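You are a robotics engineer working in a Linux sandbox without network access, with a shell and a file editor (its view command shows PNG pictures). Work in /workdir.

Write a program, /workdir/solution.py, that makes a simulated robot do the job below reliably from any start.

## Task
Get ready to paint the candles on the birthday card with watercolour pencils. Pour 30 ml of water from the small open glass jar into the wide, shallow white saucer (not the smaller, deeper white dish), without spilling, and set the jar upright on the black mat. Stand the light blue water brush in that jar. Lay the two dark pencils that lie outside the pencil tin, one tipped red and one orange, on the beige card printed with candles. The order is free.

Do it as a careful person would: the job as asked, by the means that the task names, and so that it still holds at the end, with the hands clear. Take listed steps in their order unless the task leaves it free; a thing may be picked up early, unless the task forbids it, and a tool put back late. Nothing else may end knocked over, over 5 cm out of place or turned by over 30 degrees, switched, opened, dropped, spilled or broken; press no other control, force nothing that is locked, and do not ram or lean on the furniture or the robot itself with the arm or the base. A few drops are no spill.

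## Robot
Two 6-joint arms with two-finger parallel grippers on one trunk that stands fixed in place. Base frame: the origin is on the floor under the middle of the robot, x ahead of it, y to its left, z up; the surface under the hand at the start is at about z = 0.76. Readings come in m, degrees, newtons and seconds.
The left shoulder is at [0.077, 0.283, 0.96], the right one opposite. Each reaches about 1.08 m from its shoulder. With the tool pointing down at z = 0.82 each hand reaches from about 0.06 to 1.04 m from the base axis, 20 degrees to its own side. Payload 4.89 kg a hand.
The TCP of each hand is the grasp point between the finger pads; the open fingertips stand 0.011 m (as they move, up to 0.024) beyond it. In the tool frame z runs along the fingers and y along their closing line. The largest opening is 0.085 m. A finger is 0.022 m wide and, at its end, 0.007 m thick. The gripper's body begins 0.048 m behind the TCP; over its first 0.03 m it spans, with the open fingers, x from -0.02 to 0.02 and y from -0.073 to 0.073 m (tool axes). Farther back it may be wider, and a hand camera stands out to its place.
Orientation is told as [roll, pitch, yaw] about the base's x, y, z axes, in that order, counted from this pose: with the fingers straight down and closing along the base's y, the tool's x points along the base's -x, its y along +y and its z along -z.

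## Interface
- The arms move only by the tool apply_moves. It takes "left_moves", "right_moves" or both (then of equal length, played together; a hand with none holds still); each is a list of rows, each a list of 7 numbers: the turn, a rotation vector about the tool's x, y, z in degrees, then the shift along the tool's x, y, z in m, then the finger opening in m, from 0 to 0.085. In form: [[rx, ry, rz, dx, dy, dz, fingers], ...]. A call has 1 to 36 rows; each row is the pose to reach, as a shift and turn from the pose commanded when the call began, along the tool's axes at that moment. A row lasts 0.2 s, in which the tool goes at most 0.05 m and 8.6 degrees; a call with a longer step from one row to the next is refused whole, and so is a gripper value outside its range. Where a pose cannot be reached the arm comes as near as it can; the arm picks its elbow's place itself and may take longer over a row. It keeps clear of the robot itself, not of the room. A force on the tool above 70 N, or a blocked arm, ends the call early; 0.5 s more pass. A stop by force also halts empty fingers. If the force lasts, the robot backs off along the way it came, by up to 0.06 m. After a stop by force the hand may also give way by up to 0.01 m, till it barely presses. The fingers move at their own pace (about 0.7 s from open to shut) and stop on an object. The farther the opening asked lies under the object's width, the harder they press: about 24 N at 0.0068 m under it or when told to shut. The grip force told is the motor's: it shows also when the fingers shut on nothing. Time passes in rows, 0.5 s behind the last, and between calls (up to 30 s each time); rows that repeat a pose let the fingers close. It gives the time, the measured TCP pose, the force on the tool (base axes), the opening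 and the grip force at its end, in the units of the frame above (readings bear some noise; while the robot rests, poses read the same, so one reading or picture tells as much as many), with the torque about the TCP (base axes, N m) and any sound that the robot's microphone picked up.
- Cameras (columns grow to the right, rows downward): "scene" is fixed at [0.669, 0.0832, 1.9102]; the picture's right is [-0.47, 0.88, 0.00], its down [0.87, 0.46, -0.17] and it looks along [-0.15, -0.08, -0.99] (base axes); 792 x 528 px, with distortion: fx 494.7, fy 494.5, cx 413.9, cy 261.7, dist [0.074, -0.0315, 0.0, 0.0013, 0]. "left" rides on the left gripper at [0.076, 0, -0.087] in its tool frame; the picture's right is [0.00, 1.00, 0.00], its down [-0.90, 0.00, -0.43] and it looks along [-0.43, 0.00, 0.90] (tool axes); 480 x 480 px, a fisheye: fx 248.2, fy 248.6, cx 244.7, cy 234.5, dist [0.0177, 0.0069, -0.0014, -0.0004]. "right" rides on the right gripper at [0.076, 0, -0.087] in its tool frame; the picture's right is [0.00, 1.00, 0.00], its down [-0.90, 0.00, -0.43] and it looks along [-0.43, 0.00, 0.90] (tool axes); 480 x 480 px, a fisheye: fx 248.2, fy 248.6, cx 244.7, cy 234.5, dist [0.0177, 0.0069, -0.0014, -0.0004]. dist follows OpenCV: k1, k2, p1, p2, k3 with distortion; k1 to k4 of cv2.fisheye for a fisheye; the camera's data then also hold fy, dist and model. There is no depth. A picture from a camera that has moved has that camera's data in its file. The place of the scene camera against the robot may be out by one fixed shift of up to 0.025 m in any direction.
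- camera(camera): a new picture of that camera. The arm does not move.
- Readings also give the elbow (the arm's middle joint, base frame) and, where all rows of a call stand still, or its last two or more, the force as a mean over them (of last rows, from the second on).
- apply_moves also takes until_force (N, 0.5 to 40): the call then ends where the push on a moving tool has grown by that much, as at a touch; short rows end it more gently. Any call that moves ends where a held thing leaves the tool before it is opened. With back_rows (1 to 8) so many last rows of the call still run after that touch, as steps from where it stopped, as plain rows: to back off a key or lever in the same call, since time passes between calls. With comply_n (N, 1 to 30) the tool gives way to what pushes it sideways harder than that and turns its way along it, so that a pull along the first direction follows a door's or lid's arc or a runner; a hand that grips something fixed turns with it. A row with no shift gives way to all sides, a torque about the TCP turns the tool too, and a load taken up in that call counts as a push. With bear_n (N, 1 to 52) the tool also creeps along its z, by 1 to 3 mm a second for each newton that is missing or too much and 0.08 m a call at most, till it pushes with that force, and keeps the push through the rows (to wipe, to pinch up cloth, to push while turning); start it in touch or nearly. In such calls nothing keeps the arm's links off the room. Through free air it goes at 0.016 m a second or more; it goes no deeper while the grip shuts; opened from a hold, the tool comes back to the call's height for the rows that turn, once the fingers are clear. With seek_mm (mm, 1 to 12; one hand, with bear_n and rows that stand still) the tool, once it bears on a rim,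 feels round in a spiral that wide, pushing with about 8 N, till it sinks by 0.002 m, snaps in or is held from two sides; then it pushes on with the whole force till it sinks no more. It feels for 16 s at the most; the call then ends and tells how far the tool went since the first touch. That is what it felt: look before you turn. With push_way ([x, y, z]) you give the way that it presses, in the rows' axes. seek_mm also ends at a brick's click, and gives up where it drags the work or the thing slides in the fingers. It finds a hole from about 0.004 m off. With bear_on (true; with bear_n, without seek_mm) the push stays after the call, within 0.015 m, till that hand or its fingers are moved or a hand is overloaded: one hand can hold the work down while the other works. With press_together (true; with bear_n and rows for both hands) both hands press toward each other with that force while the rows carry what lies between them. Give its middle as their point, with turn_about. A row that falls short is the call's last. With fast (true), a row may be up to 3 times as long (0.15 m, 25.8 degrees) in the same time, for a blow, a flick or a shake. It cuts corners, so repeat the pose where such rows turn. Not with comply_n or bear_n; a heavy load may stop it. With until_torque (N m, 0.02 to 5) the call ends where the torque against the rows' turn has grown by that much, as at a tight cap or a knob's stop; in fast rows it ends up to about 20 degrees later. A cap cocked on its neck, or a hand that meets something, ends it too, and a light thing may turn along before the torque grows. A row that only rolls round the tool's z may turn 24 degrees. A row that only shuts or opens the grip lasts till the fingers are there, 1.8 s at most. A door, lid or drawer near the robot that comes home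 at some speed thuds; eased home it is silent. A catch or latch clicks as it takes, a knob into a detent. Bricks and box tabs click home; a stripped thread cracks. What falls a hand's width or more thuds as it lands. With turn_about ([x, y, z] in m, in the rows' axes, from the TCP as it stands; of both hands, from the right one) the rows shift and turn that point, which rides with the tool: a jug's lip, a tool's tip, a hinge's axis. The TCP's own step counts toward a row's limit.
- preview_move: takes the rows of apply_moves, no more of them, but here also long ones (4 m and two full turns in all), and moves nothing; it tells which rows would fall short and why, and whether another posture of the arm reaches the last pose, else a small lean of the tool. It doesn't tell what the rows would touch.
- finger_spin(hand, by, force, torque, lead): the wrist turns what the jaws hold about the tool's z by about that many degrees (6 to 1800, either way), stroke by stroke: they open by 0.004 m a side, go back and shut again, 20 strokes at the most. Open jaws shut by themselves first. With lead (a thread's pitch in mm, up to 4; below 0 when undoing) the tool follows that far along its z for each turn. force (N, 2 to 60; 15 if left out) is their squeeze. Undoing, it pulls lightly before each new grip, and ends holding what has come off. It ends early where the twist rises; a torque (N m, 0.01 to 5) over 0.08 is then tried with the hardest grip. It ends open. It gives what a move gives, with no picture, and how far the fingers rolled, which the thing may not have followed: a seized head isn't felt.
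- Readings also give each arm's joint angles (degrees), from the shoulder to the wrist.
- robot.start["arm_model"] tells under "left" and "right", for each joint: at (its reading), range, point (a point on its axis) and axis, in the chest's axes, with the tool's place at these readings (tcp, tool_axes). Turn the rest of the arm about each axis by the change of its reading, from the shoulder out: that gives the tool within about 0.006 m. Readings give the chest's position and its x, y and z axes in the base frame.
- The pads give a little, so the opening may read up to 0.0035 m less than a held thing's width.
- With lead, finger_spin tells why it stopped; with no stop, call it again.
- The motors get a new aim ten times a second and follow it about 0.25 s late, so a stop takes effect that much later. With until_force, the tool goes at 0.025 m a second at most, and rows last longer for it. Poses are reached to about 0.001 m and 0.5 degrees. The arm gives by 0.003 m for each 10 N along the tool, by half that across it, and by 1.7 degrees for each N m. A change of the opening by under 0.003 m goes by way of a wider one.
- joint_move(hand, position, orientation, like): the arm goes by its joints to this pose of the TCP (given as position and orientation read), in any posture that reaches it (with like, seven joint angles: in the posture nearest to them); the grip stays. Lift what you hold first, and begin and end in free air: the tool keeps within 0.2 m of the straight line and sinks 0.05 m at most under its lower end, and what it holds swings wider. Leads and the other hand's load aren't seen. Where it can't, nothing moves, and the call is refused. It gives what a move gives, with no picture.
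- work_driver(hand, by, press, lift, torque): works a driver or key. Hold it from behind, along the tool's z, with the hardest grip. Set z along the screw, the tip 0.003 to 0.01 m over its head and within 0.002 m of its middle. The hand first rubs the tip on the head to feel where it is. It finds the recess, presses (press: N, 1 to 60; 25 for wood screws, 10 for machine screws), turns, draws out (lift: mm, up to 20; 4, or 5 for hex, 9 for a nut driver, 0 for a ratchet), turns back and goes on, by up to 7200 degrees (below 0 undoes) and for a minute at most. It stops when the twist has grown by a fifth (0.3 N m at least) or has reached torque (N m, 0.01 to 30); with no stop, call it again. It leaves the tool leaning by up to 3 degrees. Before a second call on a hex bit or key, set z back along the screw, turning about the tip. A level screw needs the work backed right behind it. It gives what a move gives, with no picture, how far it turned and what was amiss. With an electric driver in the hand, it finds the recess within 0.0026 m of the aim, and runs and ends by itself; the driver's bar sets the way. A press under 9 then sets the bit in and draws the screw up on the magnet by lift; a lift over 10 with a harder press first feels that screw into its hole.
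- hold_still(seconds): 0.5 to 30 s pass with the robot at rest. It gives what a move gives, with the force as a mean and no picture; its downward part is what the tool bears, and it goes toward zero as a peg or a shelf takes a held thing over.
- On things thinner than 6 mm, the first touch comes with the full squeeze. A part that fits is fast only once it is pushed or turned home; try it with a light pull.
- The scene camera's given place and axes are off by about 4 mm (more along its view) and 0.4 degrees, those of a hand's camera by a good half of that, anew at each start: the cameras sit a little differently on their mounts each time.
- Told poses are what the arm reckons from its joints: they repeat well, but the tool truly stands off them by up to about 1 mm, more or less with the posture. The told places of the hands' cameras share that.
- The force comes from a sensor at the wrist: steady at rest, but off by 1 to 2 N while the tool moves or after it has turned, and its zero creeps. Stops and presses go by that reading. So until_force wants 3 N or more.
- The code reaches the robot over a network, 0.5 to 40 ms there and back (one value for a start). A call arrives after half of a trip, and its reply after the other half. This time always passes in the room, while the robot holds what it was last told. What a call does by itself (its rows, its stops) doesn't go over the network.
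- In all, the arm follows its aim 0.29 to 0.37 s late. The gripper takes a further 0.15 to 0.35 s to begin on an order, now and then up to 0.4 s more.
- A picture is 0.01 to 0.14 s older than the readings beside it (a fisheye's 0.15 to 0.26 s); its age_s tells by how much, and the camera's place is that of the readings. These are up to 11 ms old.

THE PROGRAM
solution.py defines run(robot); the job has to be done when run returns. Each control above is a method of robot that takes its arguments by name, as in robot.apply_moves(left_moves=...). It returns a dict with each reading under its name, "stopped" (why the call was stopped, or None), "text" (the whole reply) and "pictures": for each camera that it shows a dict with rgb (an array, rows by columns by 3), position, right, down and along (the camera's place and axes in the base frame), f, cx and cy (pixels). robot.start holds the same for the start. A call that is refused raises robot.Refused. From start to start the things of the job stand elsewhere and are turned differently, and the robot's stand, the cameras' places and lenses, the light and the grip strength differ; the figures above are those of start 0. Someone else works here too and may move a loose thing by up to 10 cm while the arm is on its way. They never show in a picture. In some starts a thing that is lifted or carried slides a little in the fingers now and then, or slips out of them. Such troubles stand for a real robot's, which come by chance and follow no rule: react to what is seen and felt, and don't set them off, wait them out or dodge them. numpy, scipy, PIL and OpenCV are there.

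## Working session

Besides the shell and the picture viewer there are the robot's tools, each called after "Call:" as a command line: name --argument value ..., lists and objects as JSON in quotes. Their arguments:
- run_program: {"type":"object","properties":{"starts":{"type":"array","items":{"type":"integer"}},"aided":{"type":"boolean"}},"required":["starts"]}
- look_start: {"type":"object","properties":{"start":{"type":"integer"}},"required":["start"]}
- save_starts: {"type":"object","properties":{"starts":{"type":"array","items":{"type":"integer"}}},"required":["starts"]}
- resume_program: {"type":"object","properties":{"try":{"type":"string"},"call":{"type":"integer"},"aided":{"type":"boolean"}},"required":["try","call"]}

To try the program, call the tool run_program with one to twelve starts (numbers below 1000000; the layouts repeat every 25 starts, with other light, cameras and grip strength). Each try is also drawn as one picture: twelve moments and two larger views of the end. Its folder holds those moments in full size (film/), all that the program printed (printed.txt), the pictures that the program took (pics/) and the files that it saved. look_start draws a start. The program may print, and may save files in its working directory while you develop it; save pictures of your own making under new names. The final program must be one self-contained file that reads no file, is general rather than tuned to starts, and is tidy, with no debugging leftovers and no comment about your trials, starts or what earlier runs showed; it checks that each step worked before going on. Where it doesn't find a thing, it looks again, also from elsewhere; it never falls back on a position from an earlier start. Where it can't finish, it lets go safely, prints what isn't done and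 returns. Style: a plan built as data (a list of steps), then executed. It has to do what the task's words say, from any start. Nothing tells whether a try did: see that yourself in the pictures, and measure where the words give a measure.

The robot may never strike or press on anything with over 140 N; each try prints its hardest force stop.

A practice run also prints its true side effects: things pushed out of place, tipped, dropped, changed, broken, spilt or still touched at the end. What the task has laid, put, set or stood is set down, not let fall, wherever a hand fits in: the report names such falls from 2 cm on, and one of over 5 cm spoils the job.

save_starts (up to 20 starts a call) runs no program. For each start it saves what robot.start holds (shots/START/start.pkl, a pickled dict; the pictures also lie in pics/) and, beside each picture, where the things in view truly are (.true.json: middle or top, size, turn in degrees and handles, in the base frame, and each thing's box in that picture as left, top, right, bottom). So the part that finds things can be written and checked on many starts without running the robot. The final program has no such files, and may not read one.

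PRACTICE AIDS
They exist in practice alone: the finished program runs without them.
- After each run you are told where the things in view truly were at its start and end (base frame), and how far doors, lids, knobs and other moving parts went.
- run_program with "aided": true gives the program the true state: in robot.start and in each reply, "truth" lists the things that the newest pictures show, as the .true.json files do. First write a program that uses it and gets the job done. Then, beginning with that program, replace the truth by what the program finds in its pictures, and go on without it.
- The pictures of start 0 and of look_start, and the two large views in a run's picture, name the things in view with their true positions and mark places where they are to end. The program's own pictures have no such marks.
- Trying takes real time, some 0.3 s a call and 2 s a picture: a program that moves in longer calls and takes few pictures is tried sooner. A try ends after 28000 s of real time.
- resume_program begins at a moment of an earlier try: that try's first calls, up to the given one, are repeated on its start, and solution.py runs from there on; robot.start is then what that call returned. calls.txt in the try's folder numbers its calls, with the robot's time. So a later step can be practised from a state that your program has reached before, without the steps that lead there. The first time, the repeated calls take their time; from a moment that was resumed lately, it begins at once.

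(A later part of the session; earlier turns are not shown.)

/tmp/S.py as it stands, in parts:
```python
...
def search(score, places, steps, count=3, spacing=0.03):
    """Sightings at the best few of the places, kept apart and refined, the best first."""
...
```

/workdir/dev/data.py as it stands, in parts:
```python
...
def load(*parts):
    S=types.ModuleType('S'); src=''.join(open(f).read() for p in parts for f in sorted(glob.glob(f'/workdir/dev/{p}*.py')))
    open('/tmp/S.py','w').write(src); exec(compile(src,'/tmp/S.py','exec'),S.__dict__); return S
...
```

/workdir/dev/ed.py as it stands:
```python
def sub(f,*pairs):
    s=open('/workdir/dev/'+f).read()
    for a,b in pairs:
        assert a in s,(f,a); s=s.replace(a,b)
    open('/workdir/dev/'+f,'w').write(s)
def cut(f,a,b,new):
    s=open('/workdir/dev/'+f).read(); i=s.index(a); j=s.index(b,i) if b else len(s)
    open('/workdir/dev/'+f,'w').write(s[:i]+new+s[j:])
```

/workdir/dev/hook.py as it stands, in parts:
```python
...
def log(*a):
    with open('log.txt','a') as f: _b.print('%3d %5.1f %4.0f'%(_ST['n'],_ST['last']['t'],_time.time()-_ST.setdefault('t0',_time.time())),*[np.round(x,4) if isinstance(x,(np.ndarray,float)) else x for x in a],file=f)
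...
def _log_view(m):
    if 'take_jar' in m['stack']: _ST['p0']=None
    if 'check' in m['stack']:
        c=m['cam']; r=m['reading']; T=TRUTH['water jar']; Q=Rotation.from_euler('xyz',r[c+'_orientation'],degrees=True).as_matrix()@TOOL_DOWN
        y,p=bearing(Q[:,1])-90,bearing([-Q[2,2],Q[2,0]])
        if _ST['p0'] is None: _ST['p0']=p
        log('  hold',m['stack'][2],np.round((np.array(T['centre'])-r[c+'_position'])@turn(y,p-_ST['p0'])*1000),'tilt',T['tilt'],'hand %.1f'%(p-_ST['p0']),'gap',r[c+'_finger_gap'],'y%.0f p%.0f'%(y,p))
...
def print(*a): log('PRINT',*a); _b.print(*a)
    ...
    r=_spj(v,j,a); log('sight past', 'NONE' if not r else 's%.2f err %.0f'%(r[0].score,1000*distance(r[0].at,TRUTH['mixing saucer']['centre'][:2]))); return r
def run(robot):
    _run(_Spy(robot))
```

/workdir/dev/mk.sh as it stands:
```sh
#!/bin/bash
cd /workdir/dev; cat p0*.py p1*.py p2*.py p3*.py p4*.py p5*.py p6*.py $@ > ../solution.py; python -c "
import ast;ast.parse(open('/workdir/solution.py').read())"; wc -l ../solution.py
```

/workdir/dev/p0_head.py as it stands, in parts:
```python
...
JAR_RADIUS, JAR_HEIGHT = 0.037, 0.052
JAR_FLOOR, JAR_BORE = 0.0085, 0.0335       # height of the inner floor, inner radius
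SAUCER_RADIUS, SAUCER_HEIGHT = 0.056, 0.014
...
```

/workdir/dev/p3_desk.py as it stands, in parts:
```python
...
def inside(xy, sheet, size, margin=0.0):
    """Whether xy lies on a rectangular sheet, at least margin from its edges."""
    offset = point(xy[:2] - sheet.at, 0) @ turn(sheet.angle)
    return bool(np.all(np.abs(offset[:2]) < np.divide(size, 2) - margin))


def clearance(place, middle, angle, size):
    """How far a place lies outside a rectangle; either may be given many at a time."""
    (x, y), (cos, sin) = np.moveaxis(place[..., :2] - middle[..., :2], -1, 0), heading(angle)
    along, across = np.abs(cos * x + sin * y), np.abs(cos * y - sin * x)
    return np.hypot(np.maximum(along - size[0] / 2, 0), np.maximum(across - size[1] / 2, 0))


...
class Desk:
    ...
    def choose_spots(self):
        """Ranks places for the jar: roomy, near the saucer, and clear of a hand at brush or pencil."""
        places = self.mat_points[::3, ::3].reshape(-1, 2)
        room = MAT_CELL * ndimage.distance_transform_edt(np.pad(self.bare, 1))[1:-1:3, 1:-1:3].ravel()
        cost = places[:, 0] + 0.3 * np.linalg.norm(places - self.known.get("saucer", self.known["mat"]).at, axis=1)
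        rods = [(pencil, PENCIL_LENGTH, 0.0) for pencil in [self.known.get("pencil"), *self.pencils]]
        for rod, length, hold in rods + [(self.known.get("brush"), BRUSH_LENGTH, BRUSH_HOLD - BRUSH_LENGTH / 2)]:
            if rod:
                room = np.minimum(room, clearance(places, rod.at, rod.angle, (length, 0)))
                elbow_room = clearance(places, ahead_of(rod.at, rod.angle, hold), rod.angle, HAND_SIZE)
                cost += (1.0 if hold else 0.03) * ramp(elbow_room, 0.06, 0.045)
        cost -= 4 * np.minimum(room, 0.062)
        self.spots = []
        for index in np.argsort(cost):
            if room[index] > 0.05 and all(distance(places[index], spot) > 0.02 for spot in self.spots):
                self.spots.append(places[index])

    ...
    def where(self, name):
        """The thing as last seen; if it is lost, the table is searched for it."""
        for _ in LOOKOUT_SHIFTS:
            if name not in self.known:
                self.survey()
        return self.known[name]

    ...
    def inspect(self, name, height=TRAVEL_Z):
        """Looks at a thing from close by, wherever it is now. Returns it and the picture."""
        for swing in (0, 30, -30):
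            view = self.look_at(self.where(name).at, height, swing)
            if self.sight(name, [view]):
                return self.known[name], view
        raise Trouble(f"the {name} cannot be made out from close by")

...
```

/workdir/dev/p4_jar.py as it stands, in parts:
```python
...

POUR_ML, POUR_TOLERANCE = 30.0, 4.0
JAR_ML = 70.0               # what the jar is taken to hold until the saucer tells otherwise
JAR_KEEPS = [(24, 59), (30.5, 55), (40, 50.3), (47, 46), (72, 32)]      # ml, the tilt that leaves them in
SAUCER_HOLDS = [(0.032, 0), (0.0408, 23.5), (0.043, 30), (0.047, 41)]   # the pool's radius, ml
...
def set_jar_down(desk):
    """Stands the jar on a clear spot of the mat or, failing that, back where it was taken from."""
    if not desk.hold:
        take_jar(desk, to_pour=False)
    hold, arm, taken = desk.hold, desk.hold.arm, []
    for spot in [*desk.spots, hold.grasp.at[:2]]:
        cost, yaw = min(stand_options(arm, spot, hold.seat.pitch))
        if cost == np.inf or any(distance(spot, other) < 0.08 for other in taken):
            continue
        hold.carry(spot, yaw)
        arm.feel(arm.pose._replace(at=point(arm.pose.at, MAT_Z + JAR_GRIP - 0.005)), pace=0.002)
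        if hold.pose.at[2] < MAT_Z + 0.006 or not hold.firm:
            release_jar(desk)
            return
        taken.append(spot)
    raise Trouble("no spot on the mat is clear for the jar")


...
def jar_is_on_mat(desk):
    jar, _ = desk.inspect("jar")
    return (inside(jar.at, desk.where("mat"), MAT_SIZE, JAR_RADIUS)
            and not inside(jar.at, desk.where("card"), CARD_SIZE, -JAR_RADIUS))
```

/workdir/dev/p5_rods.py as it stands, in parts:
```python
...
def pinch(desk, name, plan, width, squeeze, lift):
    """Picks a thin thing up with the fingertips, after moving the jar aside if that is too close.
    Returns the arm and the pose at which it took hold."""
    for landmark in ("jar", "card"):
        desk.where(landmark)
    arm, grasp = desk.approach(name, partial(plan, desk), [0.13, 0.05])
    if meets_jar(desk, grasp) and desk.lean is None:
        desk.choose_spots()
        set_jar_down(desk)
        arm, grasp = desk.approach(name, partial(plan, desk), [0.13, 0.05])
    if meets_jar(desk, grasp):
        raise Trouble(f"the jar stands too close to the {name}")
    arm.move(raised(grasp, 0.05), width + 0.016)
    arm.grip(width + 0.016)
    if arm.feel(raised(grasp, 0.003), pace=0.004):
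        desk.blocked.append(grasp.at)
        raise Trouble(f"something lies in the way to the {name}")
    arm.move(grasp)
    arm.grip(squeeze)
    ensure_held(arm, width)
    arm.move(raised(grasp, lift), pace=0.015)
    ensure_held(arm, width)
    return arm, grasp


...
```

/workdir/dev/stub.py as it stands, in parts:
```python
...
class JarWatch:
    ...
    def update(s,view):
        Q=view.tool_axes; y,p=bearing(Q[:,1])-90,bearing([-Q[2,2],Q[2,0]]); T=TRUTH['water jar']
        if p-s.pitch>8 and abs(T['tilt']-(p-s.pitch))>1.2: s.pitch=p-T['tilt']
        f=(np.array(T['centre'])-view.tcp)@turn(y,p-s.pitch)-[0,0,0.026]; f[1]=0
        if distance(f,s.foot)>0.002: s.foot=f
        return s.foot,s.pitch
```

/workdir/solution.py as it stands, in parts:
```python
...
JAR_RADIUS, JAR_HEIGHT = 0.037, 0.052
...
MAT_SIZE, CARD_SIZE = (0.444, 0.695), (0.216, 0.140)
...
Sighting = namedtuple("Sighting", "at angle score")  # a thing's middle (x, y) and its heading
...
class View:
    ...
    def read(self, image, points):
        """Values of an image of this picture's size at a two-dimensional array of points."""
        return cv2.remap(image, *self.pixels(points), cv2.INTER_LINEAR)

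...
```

```bash
cd /workdir/dev; python - <<'E'
from ed import *
sub('p4_jar.py',("(40, 50.3), (47, 46)","(40, 49.7), (47, 45.7)"),("30.0, 4.0","30.0, 3.0"),
('''taken from."""
    if not desk.hold:''','''taken from."""
    desk.choose_spots()
    if not desk.hold:'''),
('''    jar, _ = desk.inspect("jar")
    return (inside(jar.at, desk.where("mat"), MAT_SIZE, JAR_RADIUS)
            and not inside(jar.at, desk.where("card"), CARD_SIZE, -JAR_RADIUS))
''','''    jar, _ = desk.inspect("jar")
    card, _ = desk.inspect("card", height=0.96)
    return inside(jar.at, desk.known["mat"], MAT_SIZE, JAR_RADIUS) and not inside(jar.at, card, CARD_SIZE, -JAR_RADIUS)
'''))
sub('p5_rods.py',("        desk.choose_spots()\n",""))
sub('p3_desk.py',('''        rods = [(pencil''','''        if "card" in self.known:
            room = np.minimum(room, clearance(places, self.known["card"].at, self.known["card"].angle, CARD_SIZE))
        rods = [(pencil'''))
E
python - <<'E'
import sys; sys.path.insert(0,'/workdir/dev')
from data import *
S=load('p0','p1','p2','p3')
card=S.Sighting(np.array([0.95,0.135]),10.6,1)
for j in ([0.807,0.265],[0.776,0.248],[0.778,0.245]):
    j=np.array(j); print(S.inside(j,card,S.CARD_SIZE,-S.JAR_RADIUS),S.clearance(j,card.at,card.angle,S.CARD_SIZE))
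E
./mk.sh; awk 'length>118{print FILENAME":"FNR": "length}' p*.py
python - <<'E'
import ast,re
src=open('/workdir/solution.py').read(); t=ast.parse(src)
names=[n.name for n in ast.walk(t) if isinstance(n,(ast.FunctionDef,ast.ClassDef))]+[n.id for n in ast.walk(t) if isinstance(n,ast.Name) and isinstance(n.ctx,ast.Store) and n.id.isupper()]
print([n for n in names if len(re.findall(r'\b'+n+r'\b',src))<2])
for f in ast.walk(t):
    if isinstance(f,ast.FunctionDef):
        st={n.id for n in ast.walk(f) if isinstance(n,ast.Name) and isinstance(n.ctx,ast.Store)}|{a.arg for a in f.args.args}; ld={n.id for n in ast.walk(f) if isinstance(n,ast.Name) and isinstance(n.ctx,ast.Load)}
        if st-ld-{'_'}: print(f.name,st-ld)
E
```

```text
False 0.08452997969291844
False 0.08441060525103827
False 0.08083264872127195
1382 ../solution.py
p3_desk.py:136: 119
p4_jar.py:200: 119
['__missing__', 'JAR_BORE']
__missing__ {'self'}
```

View /workdir/runs/024_start66/film.png

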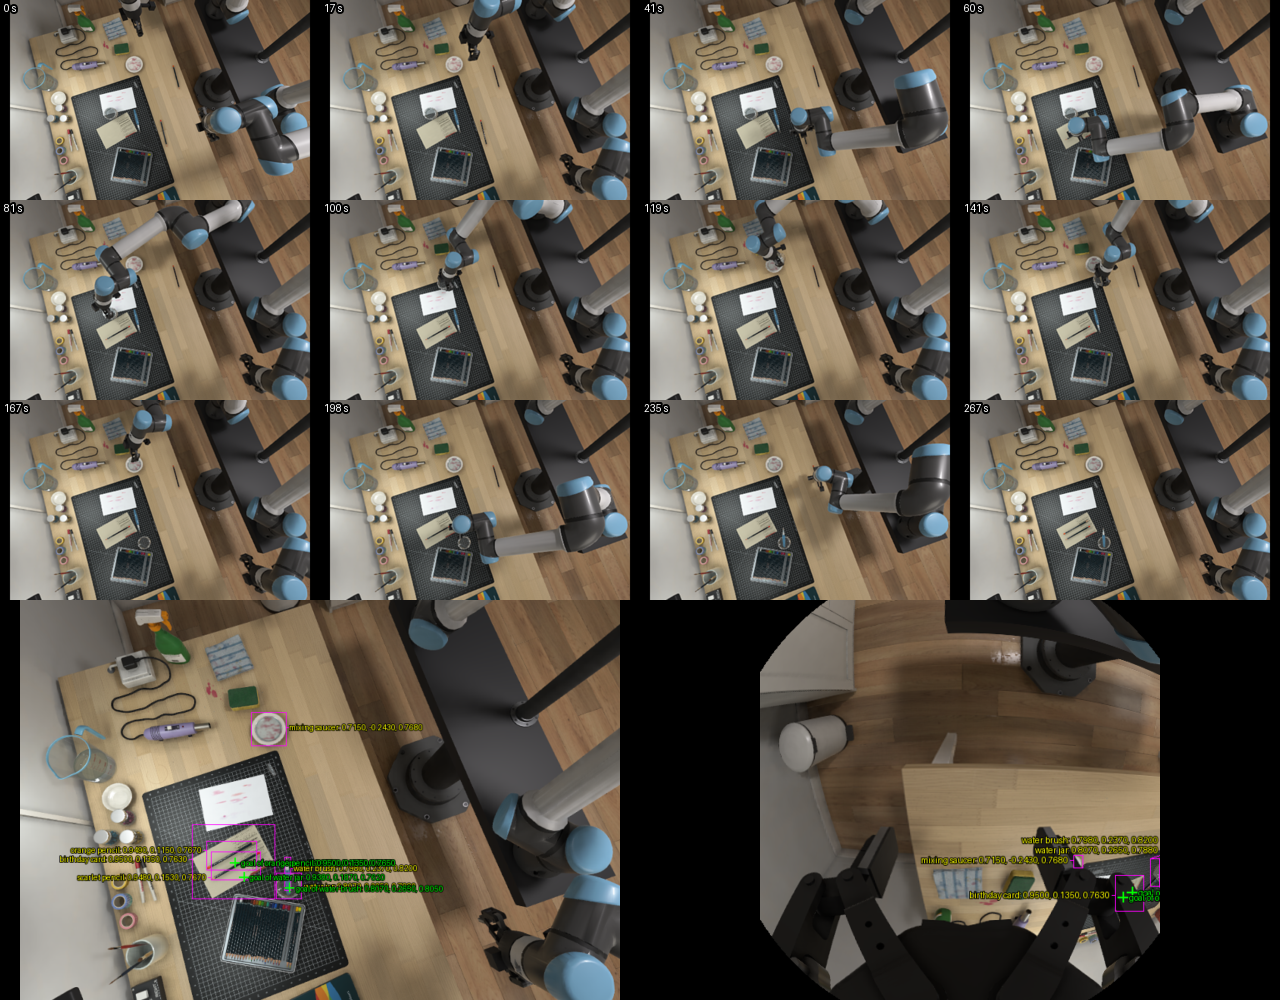

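```bash
cd /workdir/dev; python - <<'E'
from ed import *
sub('p0_head.py',("JAR_FLOOR, JAR_BORE = 0.0085, 0.0335       # height of the inner floor, inner radius","JAR_FLOOR = 0.0085                         # height of the jar's inner floor"))
sub('hook.py',("def run(robot):\n","def run(robot):\n    if not robot.start.get('truth'): TRUTH.update({k:dict(centre=[9,9,9],tilt=0) for k in ('water jar','mixing saucer')}); _ST['blind']=1\n"),
("    if 'check' in m['stack']:","    if 'check' in m['stack'] and not _ST.get('blind'):"))
E
cat > lgb.py <<'E'
import sys,re,glob,numpy as np
for d in sorted(sum((glob.glob('/workdir/runs/'+p) for p in sys.argv[1:]),[])):
    print('==',d.split('/')[-1]); last={}
    for l in open(d+'/log.txt'):
        l=l.rstrip(); m=re.search(r'sight (\w+) \d \[(.*)\].* s(\S+) err',l)
        if m:
            p=np.array(m[2].split(),float); jump=m[1] in last and np.linalg.norm(p-last[m[1]])>0.012 and not (m[1]=='pencil' and np.linalg.norm(p-last[m[1]])>0.13); last[m[1]]=p
            if not jump and float(m[3])>{'jar':0.33,'mat':0.65}.get(m[1],0.83): continue
        if 'sight past s' in l or 'pool' in l: continue
        print(re.sub(r'err \d+','',re.sub(r'the force on the tool changed by.*line, .*?\[','touch [',l))[:150])
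E
./mk.sh hook.py
```

```text
1447 ../solution.py
```

Call:
run_program --starts '[56,57,58,59,60,61,62,63,64,65,67,68]'

```text
start 56: the program ran to its end; ended at 342 s after 220 calls; force stops 0; side effects: none; picture: runs/027_start56/film.png
truly, at the start (base frame, m): water jar middle [0.987, -0.007, 0.788], turned 16.0 degrees; mixing saucer middle [0.653, -0.303, 0.768], turned -180.0 degrees; craft mat top [0.838, 0.137, 0.762], turned -90.0 degrees; water brush middle [0.712, 0.072, 0.769], turned -85.0 degrees; scarlet pencil middle [0.364, 0.072, 0.763], turned -63.0 degrees; birthday card middle [0.85, 0.085, 0.763], its own corners [[0.731, 0.133, 0.763], [0.757, -0.004, 0.763], [0.969, 0.036, 0.763], [0.943, 0.173, 0.763]], 100% lying open; orange pencil middle [0.513, -0.273, 0.763], turned -100.0 degrees; sponge middle [0.66, -0.42, 0.776]; brush cap middle [0.65, -0.157, 0.768], turned 10.0 degrees; lemon pencil middle [0.738, 0.364, 0.769], turned -119.0 degrees; yellow pencil middle [0.745, 0.359, 0.769], turned -119.0 degrees; cherry pencil middle [0.767, 0.347, 0.769], turned -119.0 degrees; magenta pencil middle [0.774, 0.343, 0.769], turned -119.0 degrees; crimson pencil middle [0.781, 0.34, 0.769], turned -119.0 degrees; violet pencil middle [0.788, 0.334, 0.769], turned -119.0 degrees; indigo pencil middle [0.795, 0.331, 0.769], turned -119.0 degrees
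truly, at the end (base frame, m): water jar middle [0.679, 0.205, 0.788], turned 96.0 degrees; mixing saucer middle [0.653, -0.303, 0.768], turned -180.0 degrees; craft mat top [0.838, 0.137, 0.762], turned -90.0 degrees; water brush middle [0.673, 0.177, 0.82], turned 85.0 degrees; scarlet pencil middle [0.854, 0.066, 0.767], turned 11.0 degrees; birthday card middle [0.85, 0.085, 0.763], its own corners [[0.731, 0.133, 0.763], [0.757, -0.004, 0.763], [0.969, 0.036, 0.763], [0.943, 0.173, 0.763]], 100% lying open; orange pencil middle [0.847, 0.104, 0.767], turned 10.0 degrees; sponge middle [0.66, -0.42, 0.776]; paint rag middle [0.665, -0.585, 0.762], its own corners [[0.595, -0.523, 0.76], [0.594, -0.53, 0.762], [0.598, -0.529, 0.764], [0.601, -0.525, 0.765]], 27% lying open
truly, parts that move: small spray bottle trigger turns from 0 (shut) to 20 (open) degrees: -0 at the start, -0 to -0 on the way, -0 at the end; heat tool switch slides from 0 (shut) to 12 (open) mm: 0 at the start, 0 to 0 on the way, 0 at the end
Done; about 31 ml poured.

start 57: the program ran to its end; ended at 255 s after 159 calls; force stops 0; side effects: none; picture: runs/027_start57/film.png
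truly, at the start (base frame, m): water jar middle [0.796, -0.229, 0.788], turned 134.0 degrees; mixing saucer middle [0.625, -0.34, 0.768], turned -90.0 degrees; craft mat top [0.788, 0.087, 0.762], turned -90.0 degrees; water brush middle [0.662, 0.022, 0.769], turned -95.0 degrees; scarlet pencil middle [0.364, 0.308, 0.763], turned -21.0 degrees; birthday card middle [0.8, 0.035, 0.763], its own corners [[0.681, 0.083, 0.763], [0.707, -0.054, 0.763], [0.919, -0.014, 0.763], [0.893, 0.123, 0.763]], 100% lying open; orange pencil middle [0.32, 0.029, 0.763], turned -76.0 degrees; brush cap middle [0.6, -0.207, 0.768], turned 10.0 degrees; lemon pencil middle [0.688, 0.314, 0.769], turned -119.0 degrees; yellow pencil middle [0.695, 0.309, 0.769], turned -119.0 degrees; cherry pencil middle [0.717, 0.297, 0.769], turned -119.0 degrees; magenta pencil middle [0.724, 0.293, 0.769], turned -119.0 degrees; crimson pencil middle [0.731, 0.29, 0.769], turned -119.0 degrees; violet pencil middle [0.738, 0.284, 0.769], turned -119.0 degrees; indigo pencil middle [0.745, 0.281, 0.769], turned -119.0 degrees; cobalt pencil middle [0.754, 0.279, 0.769], turned -119.0 degrees
truly, at the end (base frame, m): water jar middle [0.617, 0.14, 0.788], turned 164.0 degrees; mixing saucer middle [0.625, -0.34, 0.768], turned -90.0 degrees; craft mat top [0.788, 0.087, 0.762], turned -90.0 degrees; water brush middle [0.61, 0.111, 0.82], turned 81.0 degrees; scarlet pencil middle [0.795, 0.055, 0.767], turned 10.0 degrees; birthday card middle [0.8, 0.035, 0.763], its own corners [[0.681, 0.083, 0.763], [0.707, -0.054, 0.763], [0.919, -0.014, 0.763], [0.893, 0.123, 0.763]], 100% lying open; orange pencil middle [0.803, 0.015, 0.767], turned 11.0 degrees; sponge middle [0.61, -0.47, 0.776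]; paint rag middle [0.615, -0.635, 0.762], its own corners [[0.545, -0.573, 0.76], [0.544, -0.58, 0.762], [0.548, -0.579, 0.764], [0.551, -0.575, 0.765]], 27% lying open; small spray bottle trigger middle [0.741, -0.68, 0.94], turned to -0.0 degrees (shut 0.0, open 20.0); pencil tin lid middle [0.675, 0.565, 0.763], turned -86.0 degrees; chipboard gift tag middle [0.61, 0.735, 0.761], turned -82.0 degrees
truly, parts that move: small spray bottle trigger turns from 0 (shut) to 20 (open) degrees: -0 at the start, -0 to -0 on the way, -0 at the end; heat tool switch slides from 0 (shut) to 12 (open) mm: 0 at the start, 0 to 0 on the way, 0 at the end
Done; about 30 ml poured.

start 58: the program ran to its end; ended at 280 s after 170 calls; force stops 0; side effects: none; picture: runs/027_start58/film.png
truly, at the start (base frame, m): water jar middle [0.72, -0.001, 0.789], turned -175.0 degrees; mixing saucer middle [0.504, -0.298, 0.768], turned 178.0 degrees; craft mat top [0.738, 0.137, 0.762], turned -90.0 degrees; water brush middle [0.612, 0.072, 0.769], turned -96.0 degrees; scarlet pencil middle [0.375, 0.459, 0.763], turned -24.0 degrees; birthday card middle [0.75, 0.085, 0.763], its own corners [[0.631, 0.133, 0.763], [0.657, -0.004, 0.763], [0.869, 0.036, 0.763], [0.843, 0.173, 0.763]], 100% lying open; orange pencil middle [0.397, -0.165, 0.763], turned -178.0 degrees; brush cap middle [0.55, -0.157, 0.768], turned 10.0 degrees; scrap paper middle [0.691, -0.092, 0.763], its own corners [[0.59, -0.013, 0.763], [0.577, -0.152, 0.763], [0.792, -0.171, 0.763], [0.805, -0.032, 0.763]], 100% lying open; heat tool switch middle [0.81, -0.382, 0.81], slid to 0.0 (shut 0.0, open 0.012); sponge middle [0.56, -0.42, 0.776]; heat tool middle [0.796, -0.379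, 0.783], turned -10.0 degrees; yellow pencil middle [0.645, 0.359, 0.769], turned -119.0 degrees; lemon pencil middle [0.638, 0.364, 0.769], turned -119.0 degrees; cherry pencil middle [0.667, 0.347, 0.769], turned -119.0 degrees; magenta pencil middle [0.674, 0.343, 0.769], turned -119.0 degrees
truly, at the end (base frame, m): water jar middle [0.574, 0.199, 0.788], turned -155.0 degrees; mixing saucer middle [0.504, -0.298, 0.768], turned 178.0 degrees; craft mat top [0.738, 0.137, 0.762], turned -90.0 degrees; water brush middle [0.569, 0.17, 0.82], turned 81.0 degrees; scarlet pencil middle [0.746, 0.103, 0.767], turned 11.0 degrees; birthday card middle [0.75, 0.085, 0.763], its own corners [[0.631, 0.133, 0.763], [0.657, -0.004, 0.763], [0.869, 0.036, 0.763], [0.843, 0.173, 0.763]], 100% lying open; orange pencil middle [0.751, 0.066, 0.767], turned -170.0 degrees; small spray bottle trigger middle [0.691, -0.63, 0.94], turned to -0.0 degrees (shut 0.0, open 20.0); sponge middle [0.56, -0.42, 0.776]; paint rag middle [0.565, -0.585, 0.762], its own corners [[0.495, -0.523, 0.76], [0.494, -0.53, 0.762], [0.498, -0.529, 0.764], [0.501, -0.525, 0.765]], 27% lying open; pencil tin lid middle [0.625, 0.615, 0.763], turned -86.0 degrees; lemon pencil middle [0.638, 0.364, 0.769], turned -119.0 degrees; yellow pencil middle [0.645, 0.359, 0.769], turned -119.0 degrees; small spray bottle middle [0.72, -0.64, 0.872], turned -20.0 degrees; chipboard gift tag middle [0.56, 0.785, 0.761], turned -82.0 degrees; cherry pencil middle [0.667, 0.347, 0.769], turned -119.0 degrees
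truly, parts that move: heat tool switch slides from 0 (shut) to 12 (open) mm: 0 at the start, 0 to 0 on the way, 0 at the end; small spray bottle trigger turns from 0 (shut) to 20 (open) degrees: -0 at the start, -0 to -0 on the way, -0 at the end
Done; about 29 ml poured.

start 59: the program ran to its end; ended at 249 s after 164 calls; force stops 0; side effects: none; picture: runs/027_start59/film.png
truly, at the start (base frame, m): water jar middle [0.847, -0.047, 0.788], turned -30.0 degrees; mixing saucer middle [0.575, -0.19, 0.768], turned -90.0 degrees; craft mat top [0.738, 0.237, 0.762], turned -90.0 degrees; water brush middle [0.612, 0.172, 0.769], turned -88.0 degrees; scarlet pencil middle [0.33, 0.353, 0.763], turned -97.0 degrees; birthday card middle [0.75, 0.185, 0.763], its own corners [[0.631, 0.233, 0.763], [0.657, 0.096, 0.763], [0.869, 0.136, 0.763], [0.843, 0.273, 0.763]], 100% lying open; orange pencil middle [0.358, -0.109, 0.763], turned 175.0 degrees; brush cap middle [0.55, -0.057, 0.768], turned 10.0 degrees; sponge middle [0.56, -0.32, 0.776]; lemon pencil middle [0.638, 0.464, 0.769], turned -119.0 degrees; yellow pencil middle [0.645, 0.459, 0.769], turned -119.0 degrees; scrap paper middle [0.691, 0.008, 0.763], its own corners [[0.59, 0.087, 0.763], [0.577, -0.052, 0.763], [0.792, -0.071, 0.763], [0.805, 0.068, 0.763]], 100% lying open; craft mat middle [0.739, 0.237, 0.761], turned -90.0 degrees; cherry pencil middle [0.667, 0.447, 0.769], turned -119.0 degrees; magenta pencil middle [0.674, 0.443, 0.769], turned -119.0 degrees; crimson pencil middle [0.681, 0.44, 0.769], turned -119.0 degrees
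truly, at the end (base frame, m): water jar middle [0.572, 0.293, 0.788], turned -2.0 degrees; mixing saucer middle [0.575, -0.19, 0.768], turned -90.0 degrees; craft mat top [0.738, 0.237, 0.762], turned -90.0 degrees; water brush middle [0.572, 0.264, 0.82], turned 116.0 degrees; scarlet pencil middle [0.754, 0.166, 0.767], turned -169.0 degrees; birthday card middle [0.75, 0.185, 0.763], its own corners [[0.631, 0.233, 0.763], [0.657, 0.096, 0.763], [0.869, 0.136, 0.763], [0.843, 0.273, 0.763]], 100% lying open; orange pencil middle [0.748, 0.205, 0.767], turned -169.0 degrees; small spray bottle trigger middle [0.691, -0.53, 0.94], turned to -0.0 degrees (shut 0.0, open 20.0); paint rag middle [0.565, -0.485, 0.762], its own corners [[0.495, -0.423, 0.76], [0.494, -0.43, 0.762], [0.498, -0.429, 0.764], [0.502, -0.425, 0.765]], 27% lying open; sponge middle [0.56, -0.32, 0.776]; lemon pencil middle [0.638, 0.464, 0.769], turned -119.0 degrees; yellow pencil middle [0.645, 0.459, 0.769], turned -119.0 degrees; small spray bottle middle [0.72, -0.54, 0.872], turned -20.0 degrees; cherry pencil middle [0.667, 0.447, 0.769], turned -119.0 degrees; magenta pencil middle [0.674, 0.443, 0.769], turned -119.0 degrees; crimson pencil middle [0.681, 0.44, 0.769], turned -119.0 degrees
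truly, parts that move: small spray bottle trigger turns from 0 (shut) to 20 (open) degrees: -0 at the start, -0 to -0 on the way, -0 at the end; heat tool switch slides from 0 (shut) to 12 (open) mm: 0 at the start, 0 to 0 on the way, 0 at the end
Done; about 28 ml poured.

start 60: the program ran to its end; ended at 247 s after 156 calls; force stops 0; side effects: none; picture: runs/027_start60/film.png
truly, at the start (base frame, m): water jar middle [0.816, -0.121, 0.788], turned 167.0 degrees; mixing saucer middle [0.7, -0.239, 0.768], turned -89.0 degrees; craft mat top [0.838, 0.187, 0.762], turned -90.0 degrees; water brush middle [0.712, 0.123, 0.769], turned -96.0 degrees; scarlet pencil middle [0.416, 0.225, 0.763], turned 163.0 degrees; birthday card middle [0.85, 0.135, 0.763], its own corners [[0.731, 0.184, 0.763], [0.757, 0.046, 0.763], [0.969, 0.086, 0.763], [0.943, 0.223, 0.763]], 100% lying open; orange pencil middle [0.41, 0.06, 0.763], turned -169.0 degrees; brush cap middle [0.65, -0.107, 0.768], turned 10.0 degrees; lemon pencil middle [0.738, 0.414, 0.769], turned -119.0 degrees; yellow pencil middle [0.745, 0.41, 0.769], turned -119.0 degrees; cherry pencil middle [0.767, 0.397, 0.769], turned -119.0 degrees; magenta pencil middle [0.774, 0.393, 0.769], turned -119.0 degrees; crimson pencil middle [0.781, 0.39, 0.769], turned -119.0 degrees; violet pencil middle [0.788, 0.385, 0.769], turned -119.0 degrees; indigo pencil middle [0.795, 0.381, 0.769], turned -119.0 degrees; sponge middle [0.66, -0.37, 0.776]
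truly, at the end (base frame, m): water jar middle [0.671, 0.242, 0.788], turned -169.0 degrees; mixing saucer middle [0.7, -0.239, 0.768], turned -89.0 degrees; craft mat top [0.838, 0.187, 0.762], turned -90.0 degrees; water brush middle [0.67, 0.212, 0.82], turned 90.0 degrees; scarlet pencil middle [0.845, 0.154, 0.767], turned -168.0 degrees; birthday card middle [0.85, 0.135, 0.763], its own corners [[0.731, 0.184, 0.763], [0.757, 0.046, 0.763], [0.969, 0.086, 0.763], [0.943, 0.223, 0.763]], 100% lying open; orange pencil middle [0.852, 0.115, 0.767], turned -170.0 degrees; paint rag middle [0.665, -0.535, 0.762], its own corners [[0.595, -0.473, 0.76], [0.594, -0.48, 0.762], [0.598, -0.479, 0.764], [0.602, -0.475, 0.765]], 27% lying open; sponge middle [0.66, -0.37, 0.776]
truly, parts that move: small spray bottle trigger turns from 0 (shut) to 20 (open) degrees: -0 at the start, -0 to -0 on the way, -0 at the end; heat tool switch slides from 0 (shut) to 12 (open) mm: 0 at the start, 0 to 0 on the way, 0 at the end
Done; about 28 ml poured.

start 61: the program ran to its end; ended at 290 s after 183 calls; force stops 0; side effects: none; picture: runs/027_start61/film.png
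truly, at the start (base frame, m): water jar middle [0.931, 0.132, 0.788], turned -171.0 degrees; mixing saucer middle [0.625, -0.19, 0.768], turned -90.0 degrees; craft mat top [0.788, 0.237, 0.762], turned -90.0 degrees; water brush middle [0.662, 0.172, 0.769], turned -88.0 degrees; scarlet pencil middle [0.471, 0.576, 0.763], turned 108.0 degrees; birthday card middle [0.8, 0.185, 0.763], its own corners [[0.681, 0.233, 0.763], [0.707, 0.096, 0.763], [0.919, 0.136, 0.763], [0.893, 0.273, 0.763]], 100% lying open; orange pencil middle [0.441, 0.28, 0.763], turned -1.0 degrees; lemon pencil middle [0.688, 0.464, 0.769], turned -119.0 degrees; yellow pencil middle [0.695, 0.459, 0.769], turned -119.0 degrees; cherry pencil middle [0.717, 0.447, 0.769], turned -119.0 degrees; brush cap middle [0.6, -0.057, 0.768], turned 10.0 degrees; magenta pencil middle [0.724, 0.443, 0.769], turned -119.0 degrees; crimson pencil middle [0.731, 0.44, 0.769], turned -119.0 degrees; violet pencil middle [0.738, 0.434, 0.769], turned -119.0 degrees; indigo pencil middle [0.745, 0.431, 0.769], turned -119.0 degrees; cobalt pencil middle [0.754, 0.429, 0.769], turned -119.0 degrees
truly, at the end (base frame, m): water jar middle [0.623, 0.299, 0.788], turned 134.0 degrees; mixing saucer middle [0.625, -0.19, 0.768], turned -90.0 degrees; craft mat top [0.788, 0.237, 0.762], turned -90.0 degrees; water brush middle [0.616, 0.271, 0.82], turned 113.0 degrees; scarlet pencil middle [0.801, 0.165, 0.767], turned -169.0 degrees; birthday card middle [0.8, 0.185, 0.763], its own corners [[0.681, 0.233, 0.763], [0.707, 0.096, 0.763], [0.919, 0.136, 0.763], [0.893, 0.273, 0.763]], 100% lying open; orange pencil middle [0.797, 0.203, 0.767], turned 10.0 degrees; paint rag middle [0.615, -0.485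, 0.762], its own corners [[0.545, -0.423, 0.76], [0.544, -0.43, 0.762], [0.548, -0.429, 0.764], [0.552, -0.425, 0.765]], 27% lying open; small spray bottle trigger middle [0.741, -0.53, 0.94], turned to -0.0 degrees (shut 0.0, open 20.0); sponge middle [0.61, -0.32, 0.776]; lemon pencil middle [0.688, 0.464, 0.769], turned -119.0 degrees; yellow pencil middle [0.695, 0.459, 0.769], turned -119.0 degrees; cherry pencil middle [0.717, 0.447, 0.769], turned -119.0 degrees
truly, parts that move: small spray bottle trigger turns from 0 (shut) to 20 (open) degrees: -0 at the start, -0 to -0 on the way, -0 at the end; heat tool switch slides from 0 (shut) to 12 (open) mm: 0 at the start, 0 to 0 on the way, 0 at the end
Done; about 28 ml poured.

start 62: the program ran to its end; ended at 257 s after 170 calls; force stops 0; side effects: none; picture: runs/027_start62/film.png
truly, at the start (base frame, m): water jar middle [0.976, -0.027, 0.788], turned 79.0 degrees; mixing saucer middle [0.625, -0.24, 0.768], turned -90.0 degrees; craft mat top [0.788, 0.187, 0.762], turned -90.0 degrees; water brush middle [0.662, 0.122, 0.769], turned -82.0 degrees; scarlet pencil middle [0.455, 0.367, 0.763], turned 16.0 degrees; birthday card middle [0.8, 0.135, 0.763], its own corners [[0.681, 0.183, 0.763], [0.707, 0.046, 0.763], [0.919, 0.086, 0.763], [0.893, 0.223, 0.763]], 100% lying open; orange pencil middle [0.46, 0.089, 0.763], turned 82.0 degrees; brush cap middle [0.6, -0.107, 0.768], turned 10.0 degrees; scrap paper middle [0.741, -0.042, 0.763], its own corners [[0.64, 0.037, 0.763], [0.627, -0.102, 0.763], [0.842, -0.121, 0.763], [0.855, 0.018, 0.763]], 100% lying open; yellow pencil middle [0.695, 0.409, 0.769], turned -119.0 degrees; lemon pencil middle [0.688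, 0.414, 0.769], turned -119.0 degrees; cherry pencil middle [0.717, 0.397, 0.769], turned -119.0 degrees; magenta pencil middle [0.724, 0.393, 0.769], turned -119.0 degrees; crimson pencil middle [0.731, 0.39, 0.769], turned -119.0 degrees; violet pencil middle [0.738, 0.384, 0.769], turned -119.0 degrees; indigo pencil middle [0.745, 0.381, 0.769], turned -119.0 degrees
truly, at the end (base frame, m): water jar middle [0.626, 0.254, 0.788], turned 104.0 degrees; mixing saucer middle [0.625, -0.24, 0.768], turned -90.0 degrees; craft mat top [0.788, 0.187, 0.762], turned -90.0 degrees; water brush middle [0.624, 0.224, 0.82], turned 94.0 degrees; scarlet pencil middle [0.797, 0.153, 0.767], turned 11.0 degrees; birthday card middle [0.8, 0.135, 0.763], its own corners [[0.681, 0.183, 0.763], [0.707, 0.046, 0.763], [0.919, 0.086, 0.763], [0.893, 0.223, 0.763]], 100% lying open; orange pencil middle [0.805, 0.115, 0.767], turned 10.0 degrees; paint rag middle [0.615, -0.535, 0.762], its own corners [[0.545, -0.473, 0.76], [0.544, -0.48, 0.762], [0.548, -0.479, 0.764], [0.552, -0.475, 0.765]], 27% lying open; sponge middle [0.61, -0.37, 0.776]; lemon pencil middle [0.688, 0.414, 0.769], turned -119.0 degrees; pencil tin lid middle [0.675, 0.665, 0.763], turned -86.0 degrees; yellow pencil middle [0.695, 0.409, 0.769], turned -119.0 degrees
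truly, parts that move: small spray bottle trigger turns from 0 (shut) to 20 (open) degrees: -0 at the start, -0 to -0 on the way, -0 at the end; heat tool switch slides from 0 (shut) to 12 (open) mm: 0 at the start, 0 to 0 on the way, 0 at the end
Done; about 29 ml poured.

start 63: the program ran to its end; ended at 267 s after 167 calls; force stops 0; side effects: none; picture: runs/027_start63/film.png
truly, at the start (base frame, m): water jar middle [0.972, -0.1, 0.788], turned -16.0 degrees; mixing saucer middle [0.725, -0.29, 0.768], turned -90.0 degrees; craft mat top [0.888, 0.137, 0.762], turned -90.0 degrees; water brush middle [0.762, 0.072, 0.769], turned -91.0 degrees; scarlet pencil middle [0.474, 0.273, 0.763], turned -7.0 degrees; birthday card middle [0.9, 0.085, 0.763], its own corners [[0.781, 0.133, 0.763], [0.807, -0.004, 0.763], [1.019, 0.036, 0.763], [0.993, 0.173, 0.763]], 100% lying open; orange pencil middle [0.618, -0.27, 0.763], turned -108.0 degrees; lemon pencil middle [0.788, 0.364, 0.769], turned -119.0 degrees; yellow pencil middle [0.795, 0.359, 0.769], turned -119.0 degrees; cherry pencil middle [0.817, 0.347, 0.769], turned -119.0 degrees; magenta pencil middle [0.824, 0.343, 0.769], turned -119.0 degrees; crimson pencil middle [0.831, 0.34, 0.769], turned -119.0 degrees; violet pencil middle [0.838, 0.334, 0.769], turned -119.0 degrees; indigo pencil middle [0.845, 0.331, 0.769], turned -119.0 degrees; brush cap middle [0.7, -0.157, 0.768], turned 10.0 degrees; cobalt pencil middle [0.854, 0.329, 0.769], turned -119.0 degrees
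truly, at the end (base frame, m): water jar middle [0.726, 0.204, 0.788], turned 9.0 degrees; mixing saucer middle [0.725, -0.29, 0.768], turned -90.0 degrees; craft mat top [0.888, 0.137, 0.762], turned -90.0 degrees; water brush middle [0.721, 0.175, 0.82], turned 88.0 degrees; scarlet pencil middle [0.897, 0.102, 0.767], turned 11.0 degrees; birthday card middle [0.9, 0.085, 0.763], its own corners [[0.781, 0.133, 0.763], [0.807, -0.004, 0.763], [1.019, 0.036, 0.763], [0.993, 0.173, 0.763]], 100% lying open; orange pencil middle [0.905, 0.065, 0.767], turned 11.0 degrees; sponge middle [0.71, -0.42, 0.776]; paint rag middle [0.715, -0.585, 0.762], its own corners [[0.645, -0.523, 0.76], [0.644, -0.53, 0.762], [0.648, -0.529, 0.764], [0.651, -0.525, 0.765]], 27% lying open
truly, parts that move: heat tool switch slides from 0 (shut) to 12 (open) mm: 0 at the start, 0 to 0 on the way, 0 at the end; small spray bottle trigger turns from 0 (shut) to 20 (open) degrees: -0 at the start, -0 to -0 on the way, -0 at the end
Done; about 31 ml poured.

start 64: the program ran to its end; ended at 273 s after 170 calls; force stops 0; side effects: none; picture: runs/027_start64/film.png
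truly, at the start (base frame, m): water jar middle [0.978, 0.002, 0.788], turned -88.0 degrees; mixing saucer middle [0.638, -0.24, 0.768], turned 74.0 degrees; craft mat top [0.788, 0.187, 0.762], turned -90.0 degrees; water brush middle [0.662, 0.122, 0.769], turned -82.0 degrees; scarlet pencil middle [0.407, 0.346, 0.763], turned 172.0 degrees; birthday card middle [0.8, 0.135, 0.763], its own corners [[0.681, 0.183, 0.763], [0.707, 0.046, 0.763], [0.919, 0.086, 0.763], [0.893, 0.223, 0.763]], 100% lying open; orange pencil middle [0.479, 0.107, 0.763], turned 142.0 degrees; brush cap middle [0.6, -0.107, 0.768], turned 10.0 degrees; lemon pencil middle [0.688, 0.414, 0.769], turned -119.0 degrees; yellow pencil middle [0.695, 0.409, 0.769], turned -119.0 degrees; cherry pencil middle [0.717, 0.397, 0.769], turned -119.0 degrees; magenta pencil middle [0.724, 0.393, 0.769], turned -119.0 degrees; crimson pencil middle [0.731, 0.39, 0.769], turned -119.0 degrees; sponge middle [0.61, -0.37, 0.776]; violet pencil middle [0.738, 0.384, 0.769], turned -119.0 degrees; indigo pencil middle [0.745, 0.381, 0.769], turned -119.0 degrees
truly, at the end (base frame, m): water jar middle [0.628, 0.255, 0.788], turned -73.0 degrees; mixing saucer middle [0.638, -0.24, 0.768], turned 74.0 degrees; craft mat top [0.788, 0.187, 0.762], turned -90.0 degrees; water brush middle [0.626, 0.226, 0.82], turned 83.0 degrees; scarlet pencil middle [0.798, 0.154, 0.767], turned -170.0 degrees; birthday card middle [0.8, 0.135, 0.763], its own corners [[0.681, 0.183, 0.763], [0.707, 0.046, 0.763], [0.919, 0.086, 0.763], [0.893, 0.223, 0.763]], 100% lying open; orange pencil middle [0.801, 0.116, 0.767], turned -170.0 degrees; paint rag middle [0.615, -0.535, 0.762], its own corners [[0.545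, -0.473, 0.76], [0.544, -0.48, 0.762], [0.548, -0.479, 0.764], [0.552, -0.475, 0.765]], 27% lying open; small spray bottle trigger middle [0.741, -0.58, 0.94], turned to -0.0 degrees (shut 0.0, open 20.0); sponge middle [0.61, -0.37, 0.776]; lemon pencil middle [0.688, 0.414, 0.769], turned -119.0 degrees; pencil tin lid middle [0.675, 0.665, 0.763], turned -86.0 degrees; yellow pencil middle [0.695, 0.409, 0.769], turned -119.0 degrees
truly, parts that move: small spray bottle trigger turns from 0 (shut) to 20 (open) degrees: -0 at the start, -0 to -0 on the way, -0 at the end; heat tool switch slides from 0 (shut) to 12 (open) mm: 0 at the start, 0 to 0 on the way, 0 at the end
Done; about 31 ml poured.

start 65: the program ran to its end; ended at 257 s after 165 calls; force stops 0; side effects: none; picture: runs/027_start65/film.png
truly, at the start (base frame, m): water jar middle [0.993, -0.106, 0.788], turned -58.0 degrees; mixing saucer middle [0.725, -0.29, 0.768], turned -90.0 degrees; craft mat top [0.888, 0.137, 0.762], turned -90.0 degrees; water brush middle [0.762, 0.072, 0.769], turned -88.0 degrees; scarlet pencil middle [0.435, 0.27, 0.763], turned 70.0 degrees; birthday card middle [0.9, 0.085, 0.763], its own corners [[0.781, 0.133, 0.763], [0.807, -0.004, 0.763], [1.019, 0.036, 0.763], [0.993, 0.173, 0.763]], 100% lying open; orange pencil middle [0.57, -0.092, 0.763], turned 83.0 degrees; brush cap middle [0.7, -0.157, 0.768], turned 10.0 degrees; lemon pencil middle [0.788, 0.364, 0.769], turned -119.0 degrees; yellow pencil middle [0.795, 0.359, 0.769], turned -119.0 degrees; cherry pencil middle [0.817, 0.347, 0.769], turned -119.0 degrees; magenta pencil middle [0.824, 0.343, 0.769], turned -119.0 degrees; crimson pencil middle [0.831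, 0.34, 0.769], turned -119.0 degrees; violet pencil middle [0.838, 0.334, 0.769], turned -119.0 degrees; indigo pencil middle [0.845, 0.331, 0.769], turned -119.0 degrees; cobalt pencil middle [0.854, 0.329, 0.769], turned -119.0 degrees
truly, at the end (base frame, m): water jar middle [0.724, 0.196, 0.788], turned -34.0 degrees; mixing saucer middle [0.725, -0.29, 0.768], turned -90.0 degrees; craft mat top [0.888, 0.137, 0.762], turned -90.0 degrees; water brush middle [0.72, 0.166, 0.82], turned 92.0 degrees; scarlet pencil middle [0.893, 0.103, 0.767], turned 10.0 degrees; birthday card middle [0.9, 0.085, 0.763], its own corners [[0.781, 0.133, 0.763], [0.807, -0.004, 0.763], [1.019, 0.036, 0.763], [0.993, 0.173, 0.763]], 100% lying open; orange pencil middle [0.905, 0.064, 0.767], turned -169.0 degrees; sponge middle [0.71, -0.42, 0.776]
truly, parts that move: heat tool switch slides from 0 (shut) to 12 (open) mm: 0 at the start, 0 to 0 on the way, 0 at the end; small spray bottle trigger turns from 0 (shut) to 20 (open) degrees: -0 at the start, -0 to -0 on the way, -0 at the end
Done; about 30 ml poured.

start 67: the program ran to its end; ended at 257 s after 172 calls; force stops 0; side effects: none; picture: runs/027_start67/film.png
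truly, at the start (base frame, m): water jar middle [0.884, 0.166, 0.788], turned -98.0 degrees; mixing saucer middle [0.516, -0.206, 0.768], turned -93.0 degrees; craft mat top [0.688, 0.237, 0.762], turned -90.0 degrees; water brush middle [0.562, 0.172, 0.769], turned -81.0 degrees; scarlet pencil middle [0.284, 0.207, 0.763], turned 104.0 degrees; birthday card middle [0.7, 0.185, 0.763], its own corners [[0.581, 0.233, 0.763], [0.607, 0.096, 0.763], [0.819, 0.136, 0.763], [0.793, 0.273, 0.763]], 100% lying open; orange pencil middle [0.222, 0.025, 0.763], turned 106.0 degrees; lemon pencil middle [0.588, 0.464, 0.769], turned -119.0 degrees; yellow pencil middle [0.595, 0.459, 0.769], turned -119.0 degrees; cherry pencil middle [0.617, 0.447, 0.769], turned -119.0 degrees; magenta pencil middle [0.624, 0.443, 0.769], turned -119.0 degrees; crimson pencil middle [0.631, 0.44, 0.769], turned -119.0 degrees; violet pencil middle [0.638, 0.435, 0.769], turned -119.0 degrees; indigo pencil middle [0.645, 0.431, 0.769], turned -119.0 degrees; cobalt pencil middle [0.654, 0.429, 0.769], turned -119.0 degrees; navy pencil middle [0.66, 0.423, 0.769], turned -119.0 degrees
truly, at the end (base frame, m): water jar middle [0.524, 0.298, 0.788], turned -88.0 degrees; mixing saucer middle [0.516, -0.206, 0.768], turned -93.0 degrees; craft mat top [0.688, 0.237, 0.762], turned -90.0 degrees; water brush middle [0.525, 0.268, 0.82], turned 92.0 degrees; scarlet pencil middle [0.704, 0.165, 0.767], turned -169.0 degrees; birthday card middle [0.7, 0.185, 0.763], its own corners [[0.581, 0.233, 0.763], [0.607, 0.096, 0.763], [0.819, 0.136, 0.763], [0.793, 0.273, 0.763]], 100% lying open; orange pencil middle [0.698, 0.202, 0.767], turned -169.0 degrees; small spray bottle trigger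 middle [0.641, -0.53, 0.94], turned to -0.0 degrees (shut 0.0, open 20.0); paint rag middle [0.515, -0.485, 0.762], its own corners [[0.445, -0.423, 0.76], [0.444, -0.43, 0.762], [0.448, -0.429, 0.764], [0.452, -0.425, 0.765]], 27% lying open; lemon pencil middle [0.588, 0.464, 0.769], turned -119.0 degrees; yellow pencil middle [0.595, 0.459, 0.769], turned -119.0 degrees; small spray bottle middle [0.67, -0.54, 0.872], turned -20.0 degrees; sponge middle [0.51, -0.32, 0.776]; cherry pencil middle [0.617, 0.447, 0.769], turned -119.0 degrees; magenta pencil middle [0.624, 0.443, 0.769], turned -119.0 degrees; crimson pencil middle [0.631, 0.44, 0.769], turned -119.0 degrees
truly, parts that move: small spray bottle trigger turns from 0 (shut) to 20 (open) degrees: -0 at the start, -0 to -0 on the way, -0 at the end; heat tool switch slides from 0 (shut) to 12 (open) mm: 0 at the start, 0 to 0 on the way, 0 at the end
Done; about 30 ml poured.

start 68: the program ran to its end; ended at 313 s after 209 calls; force stops 0; side effects: none; picture: runs/027_start68/film.png
truly, at the start (base frame, m): water jar middle [1.017, -0.006, 0.788], turned -26.0 degrees; mixing saucer middle [0.675, -0.19, 0.768], turned -90.0 degrees; craft mat top [0.838, 0.237, 0.762], turned -90.0 degrees; water brush middle [0.712, 0.172, 0.769], turned -83.0 degrees; scarlet pencil middle [0.356, 0.457, 0.763], turned -102.0 degrees; birthday card middle [0.85, 0.185, 0.763], its own corners [[0.731, 0.233, 0.763], [0.757, 0.096, 0.763], [0.969, 0.136, 0.763], [0.943, 0.273, 0.763]], 100% lying open; orange pencil middle [0.512, -0.049, 0.763], turned -143.0 degrees; sponge middle [0.66, -0.32, 0.776]; small spray bottle trigger middle [0.791, -0.53, 0.94], turned to -0.0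 degrees (shut 0.0, open 20.0); brush cap middle [0.65, -0.057, 0.768], turned 10.0 degrees; heat tool switch middle [0.91, -0.282, 0.81], slid to 0.0 (shut 0.0, open 0.012); lemon pencil middle [0.738, 0.464, 0.769], turned -119.0 degrees; yellow pencil middle [0.745, 0.459, 0.769], turned -119.0 degrees; paint rag middle [0.665, -0.485, 0.762], its own corners [[0.595, -0.423, 0.76], [0.594, -0.43, 0.762], [0.598, -0.429, 0.764], [0.602, -0.425, 0.765]], 27% lying open; heat tool middle [0.896, -0.279, 0.783], turned -10.0 degrees; cherry pencil middle [0.767, 0.447, 0.769], turned -119.0 degrees
truly, at the end (base frame, m): water jar middle [0.672, 0.289, 0.788], turned -1.0 degrees; mixing saucer middle [0.675, -0.19, 0.768], turned -90.0 degrees; craft mat top [0.838, 0.237, 0.762], turned -90.0 degrees; water brush middle [0.672, 0.26, 0.82], turned 91.0 degrees; scarlet pencil middle [0.854, 0.163, 0.767], turned -169.0 degrees; birthday card middle [0.85, 0.185, 0.763], its own corners [[0.731, 0.233, 0.763], [0.757, 0.096, 0.763], [0.969, 0.136, 0.763], [0.943, 0.273, 0.763]], 100% lying open; orange pencil middle [0.848, 0.202, 0.767], turned -169.0 degrees; paint rag middle [0.665, -0.485, 0.762], its own corners [[0.595, -0.423, 0.76], [0.594, -0.43, 0.762], [0.598, -0.429, 0.764], [0.602, -0.425, 0.765]], 27% lying open; small spray bottle trigger middle [0.791, -0.53, 0.94], turned to -0.0 degrees (shut 0.0, open 20.0); sponge middle [0.66, -0.32, 0.776]
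truly, parts that move: small spray bottle trigger turns from 0 (shut) to 20 (open) degrees: -0 at the start, -0 to -0 on the way, -0 at the end; heat tool switch slides from 0 (shut) to 12 (open) mm: 0 at the start, 0 to 0 on the way, 0 at the end
Done; about 29 ml poured.
```

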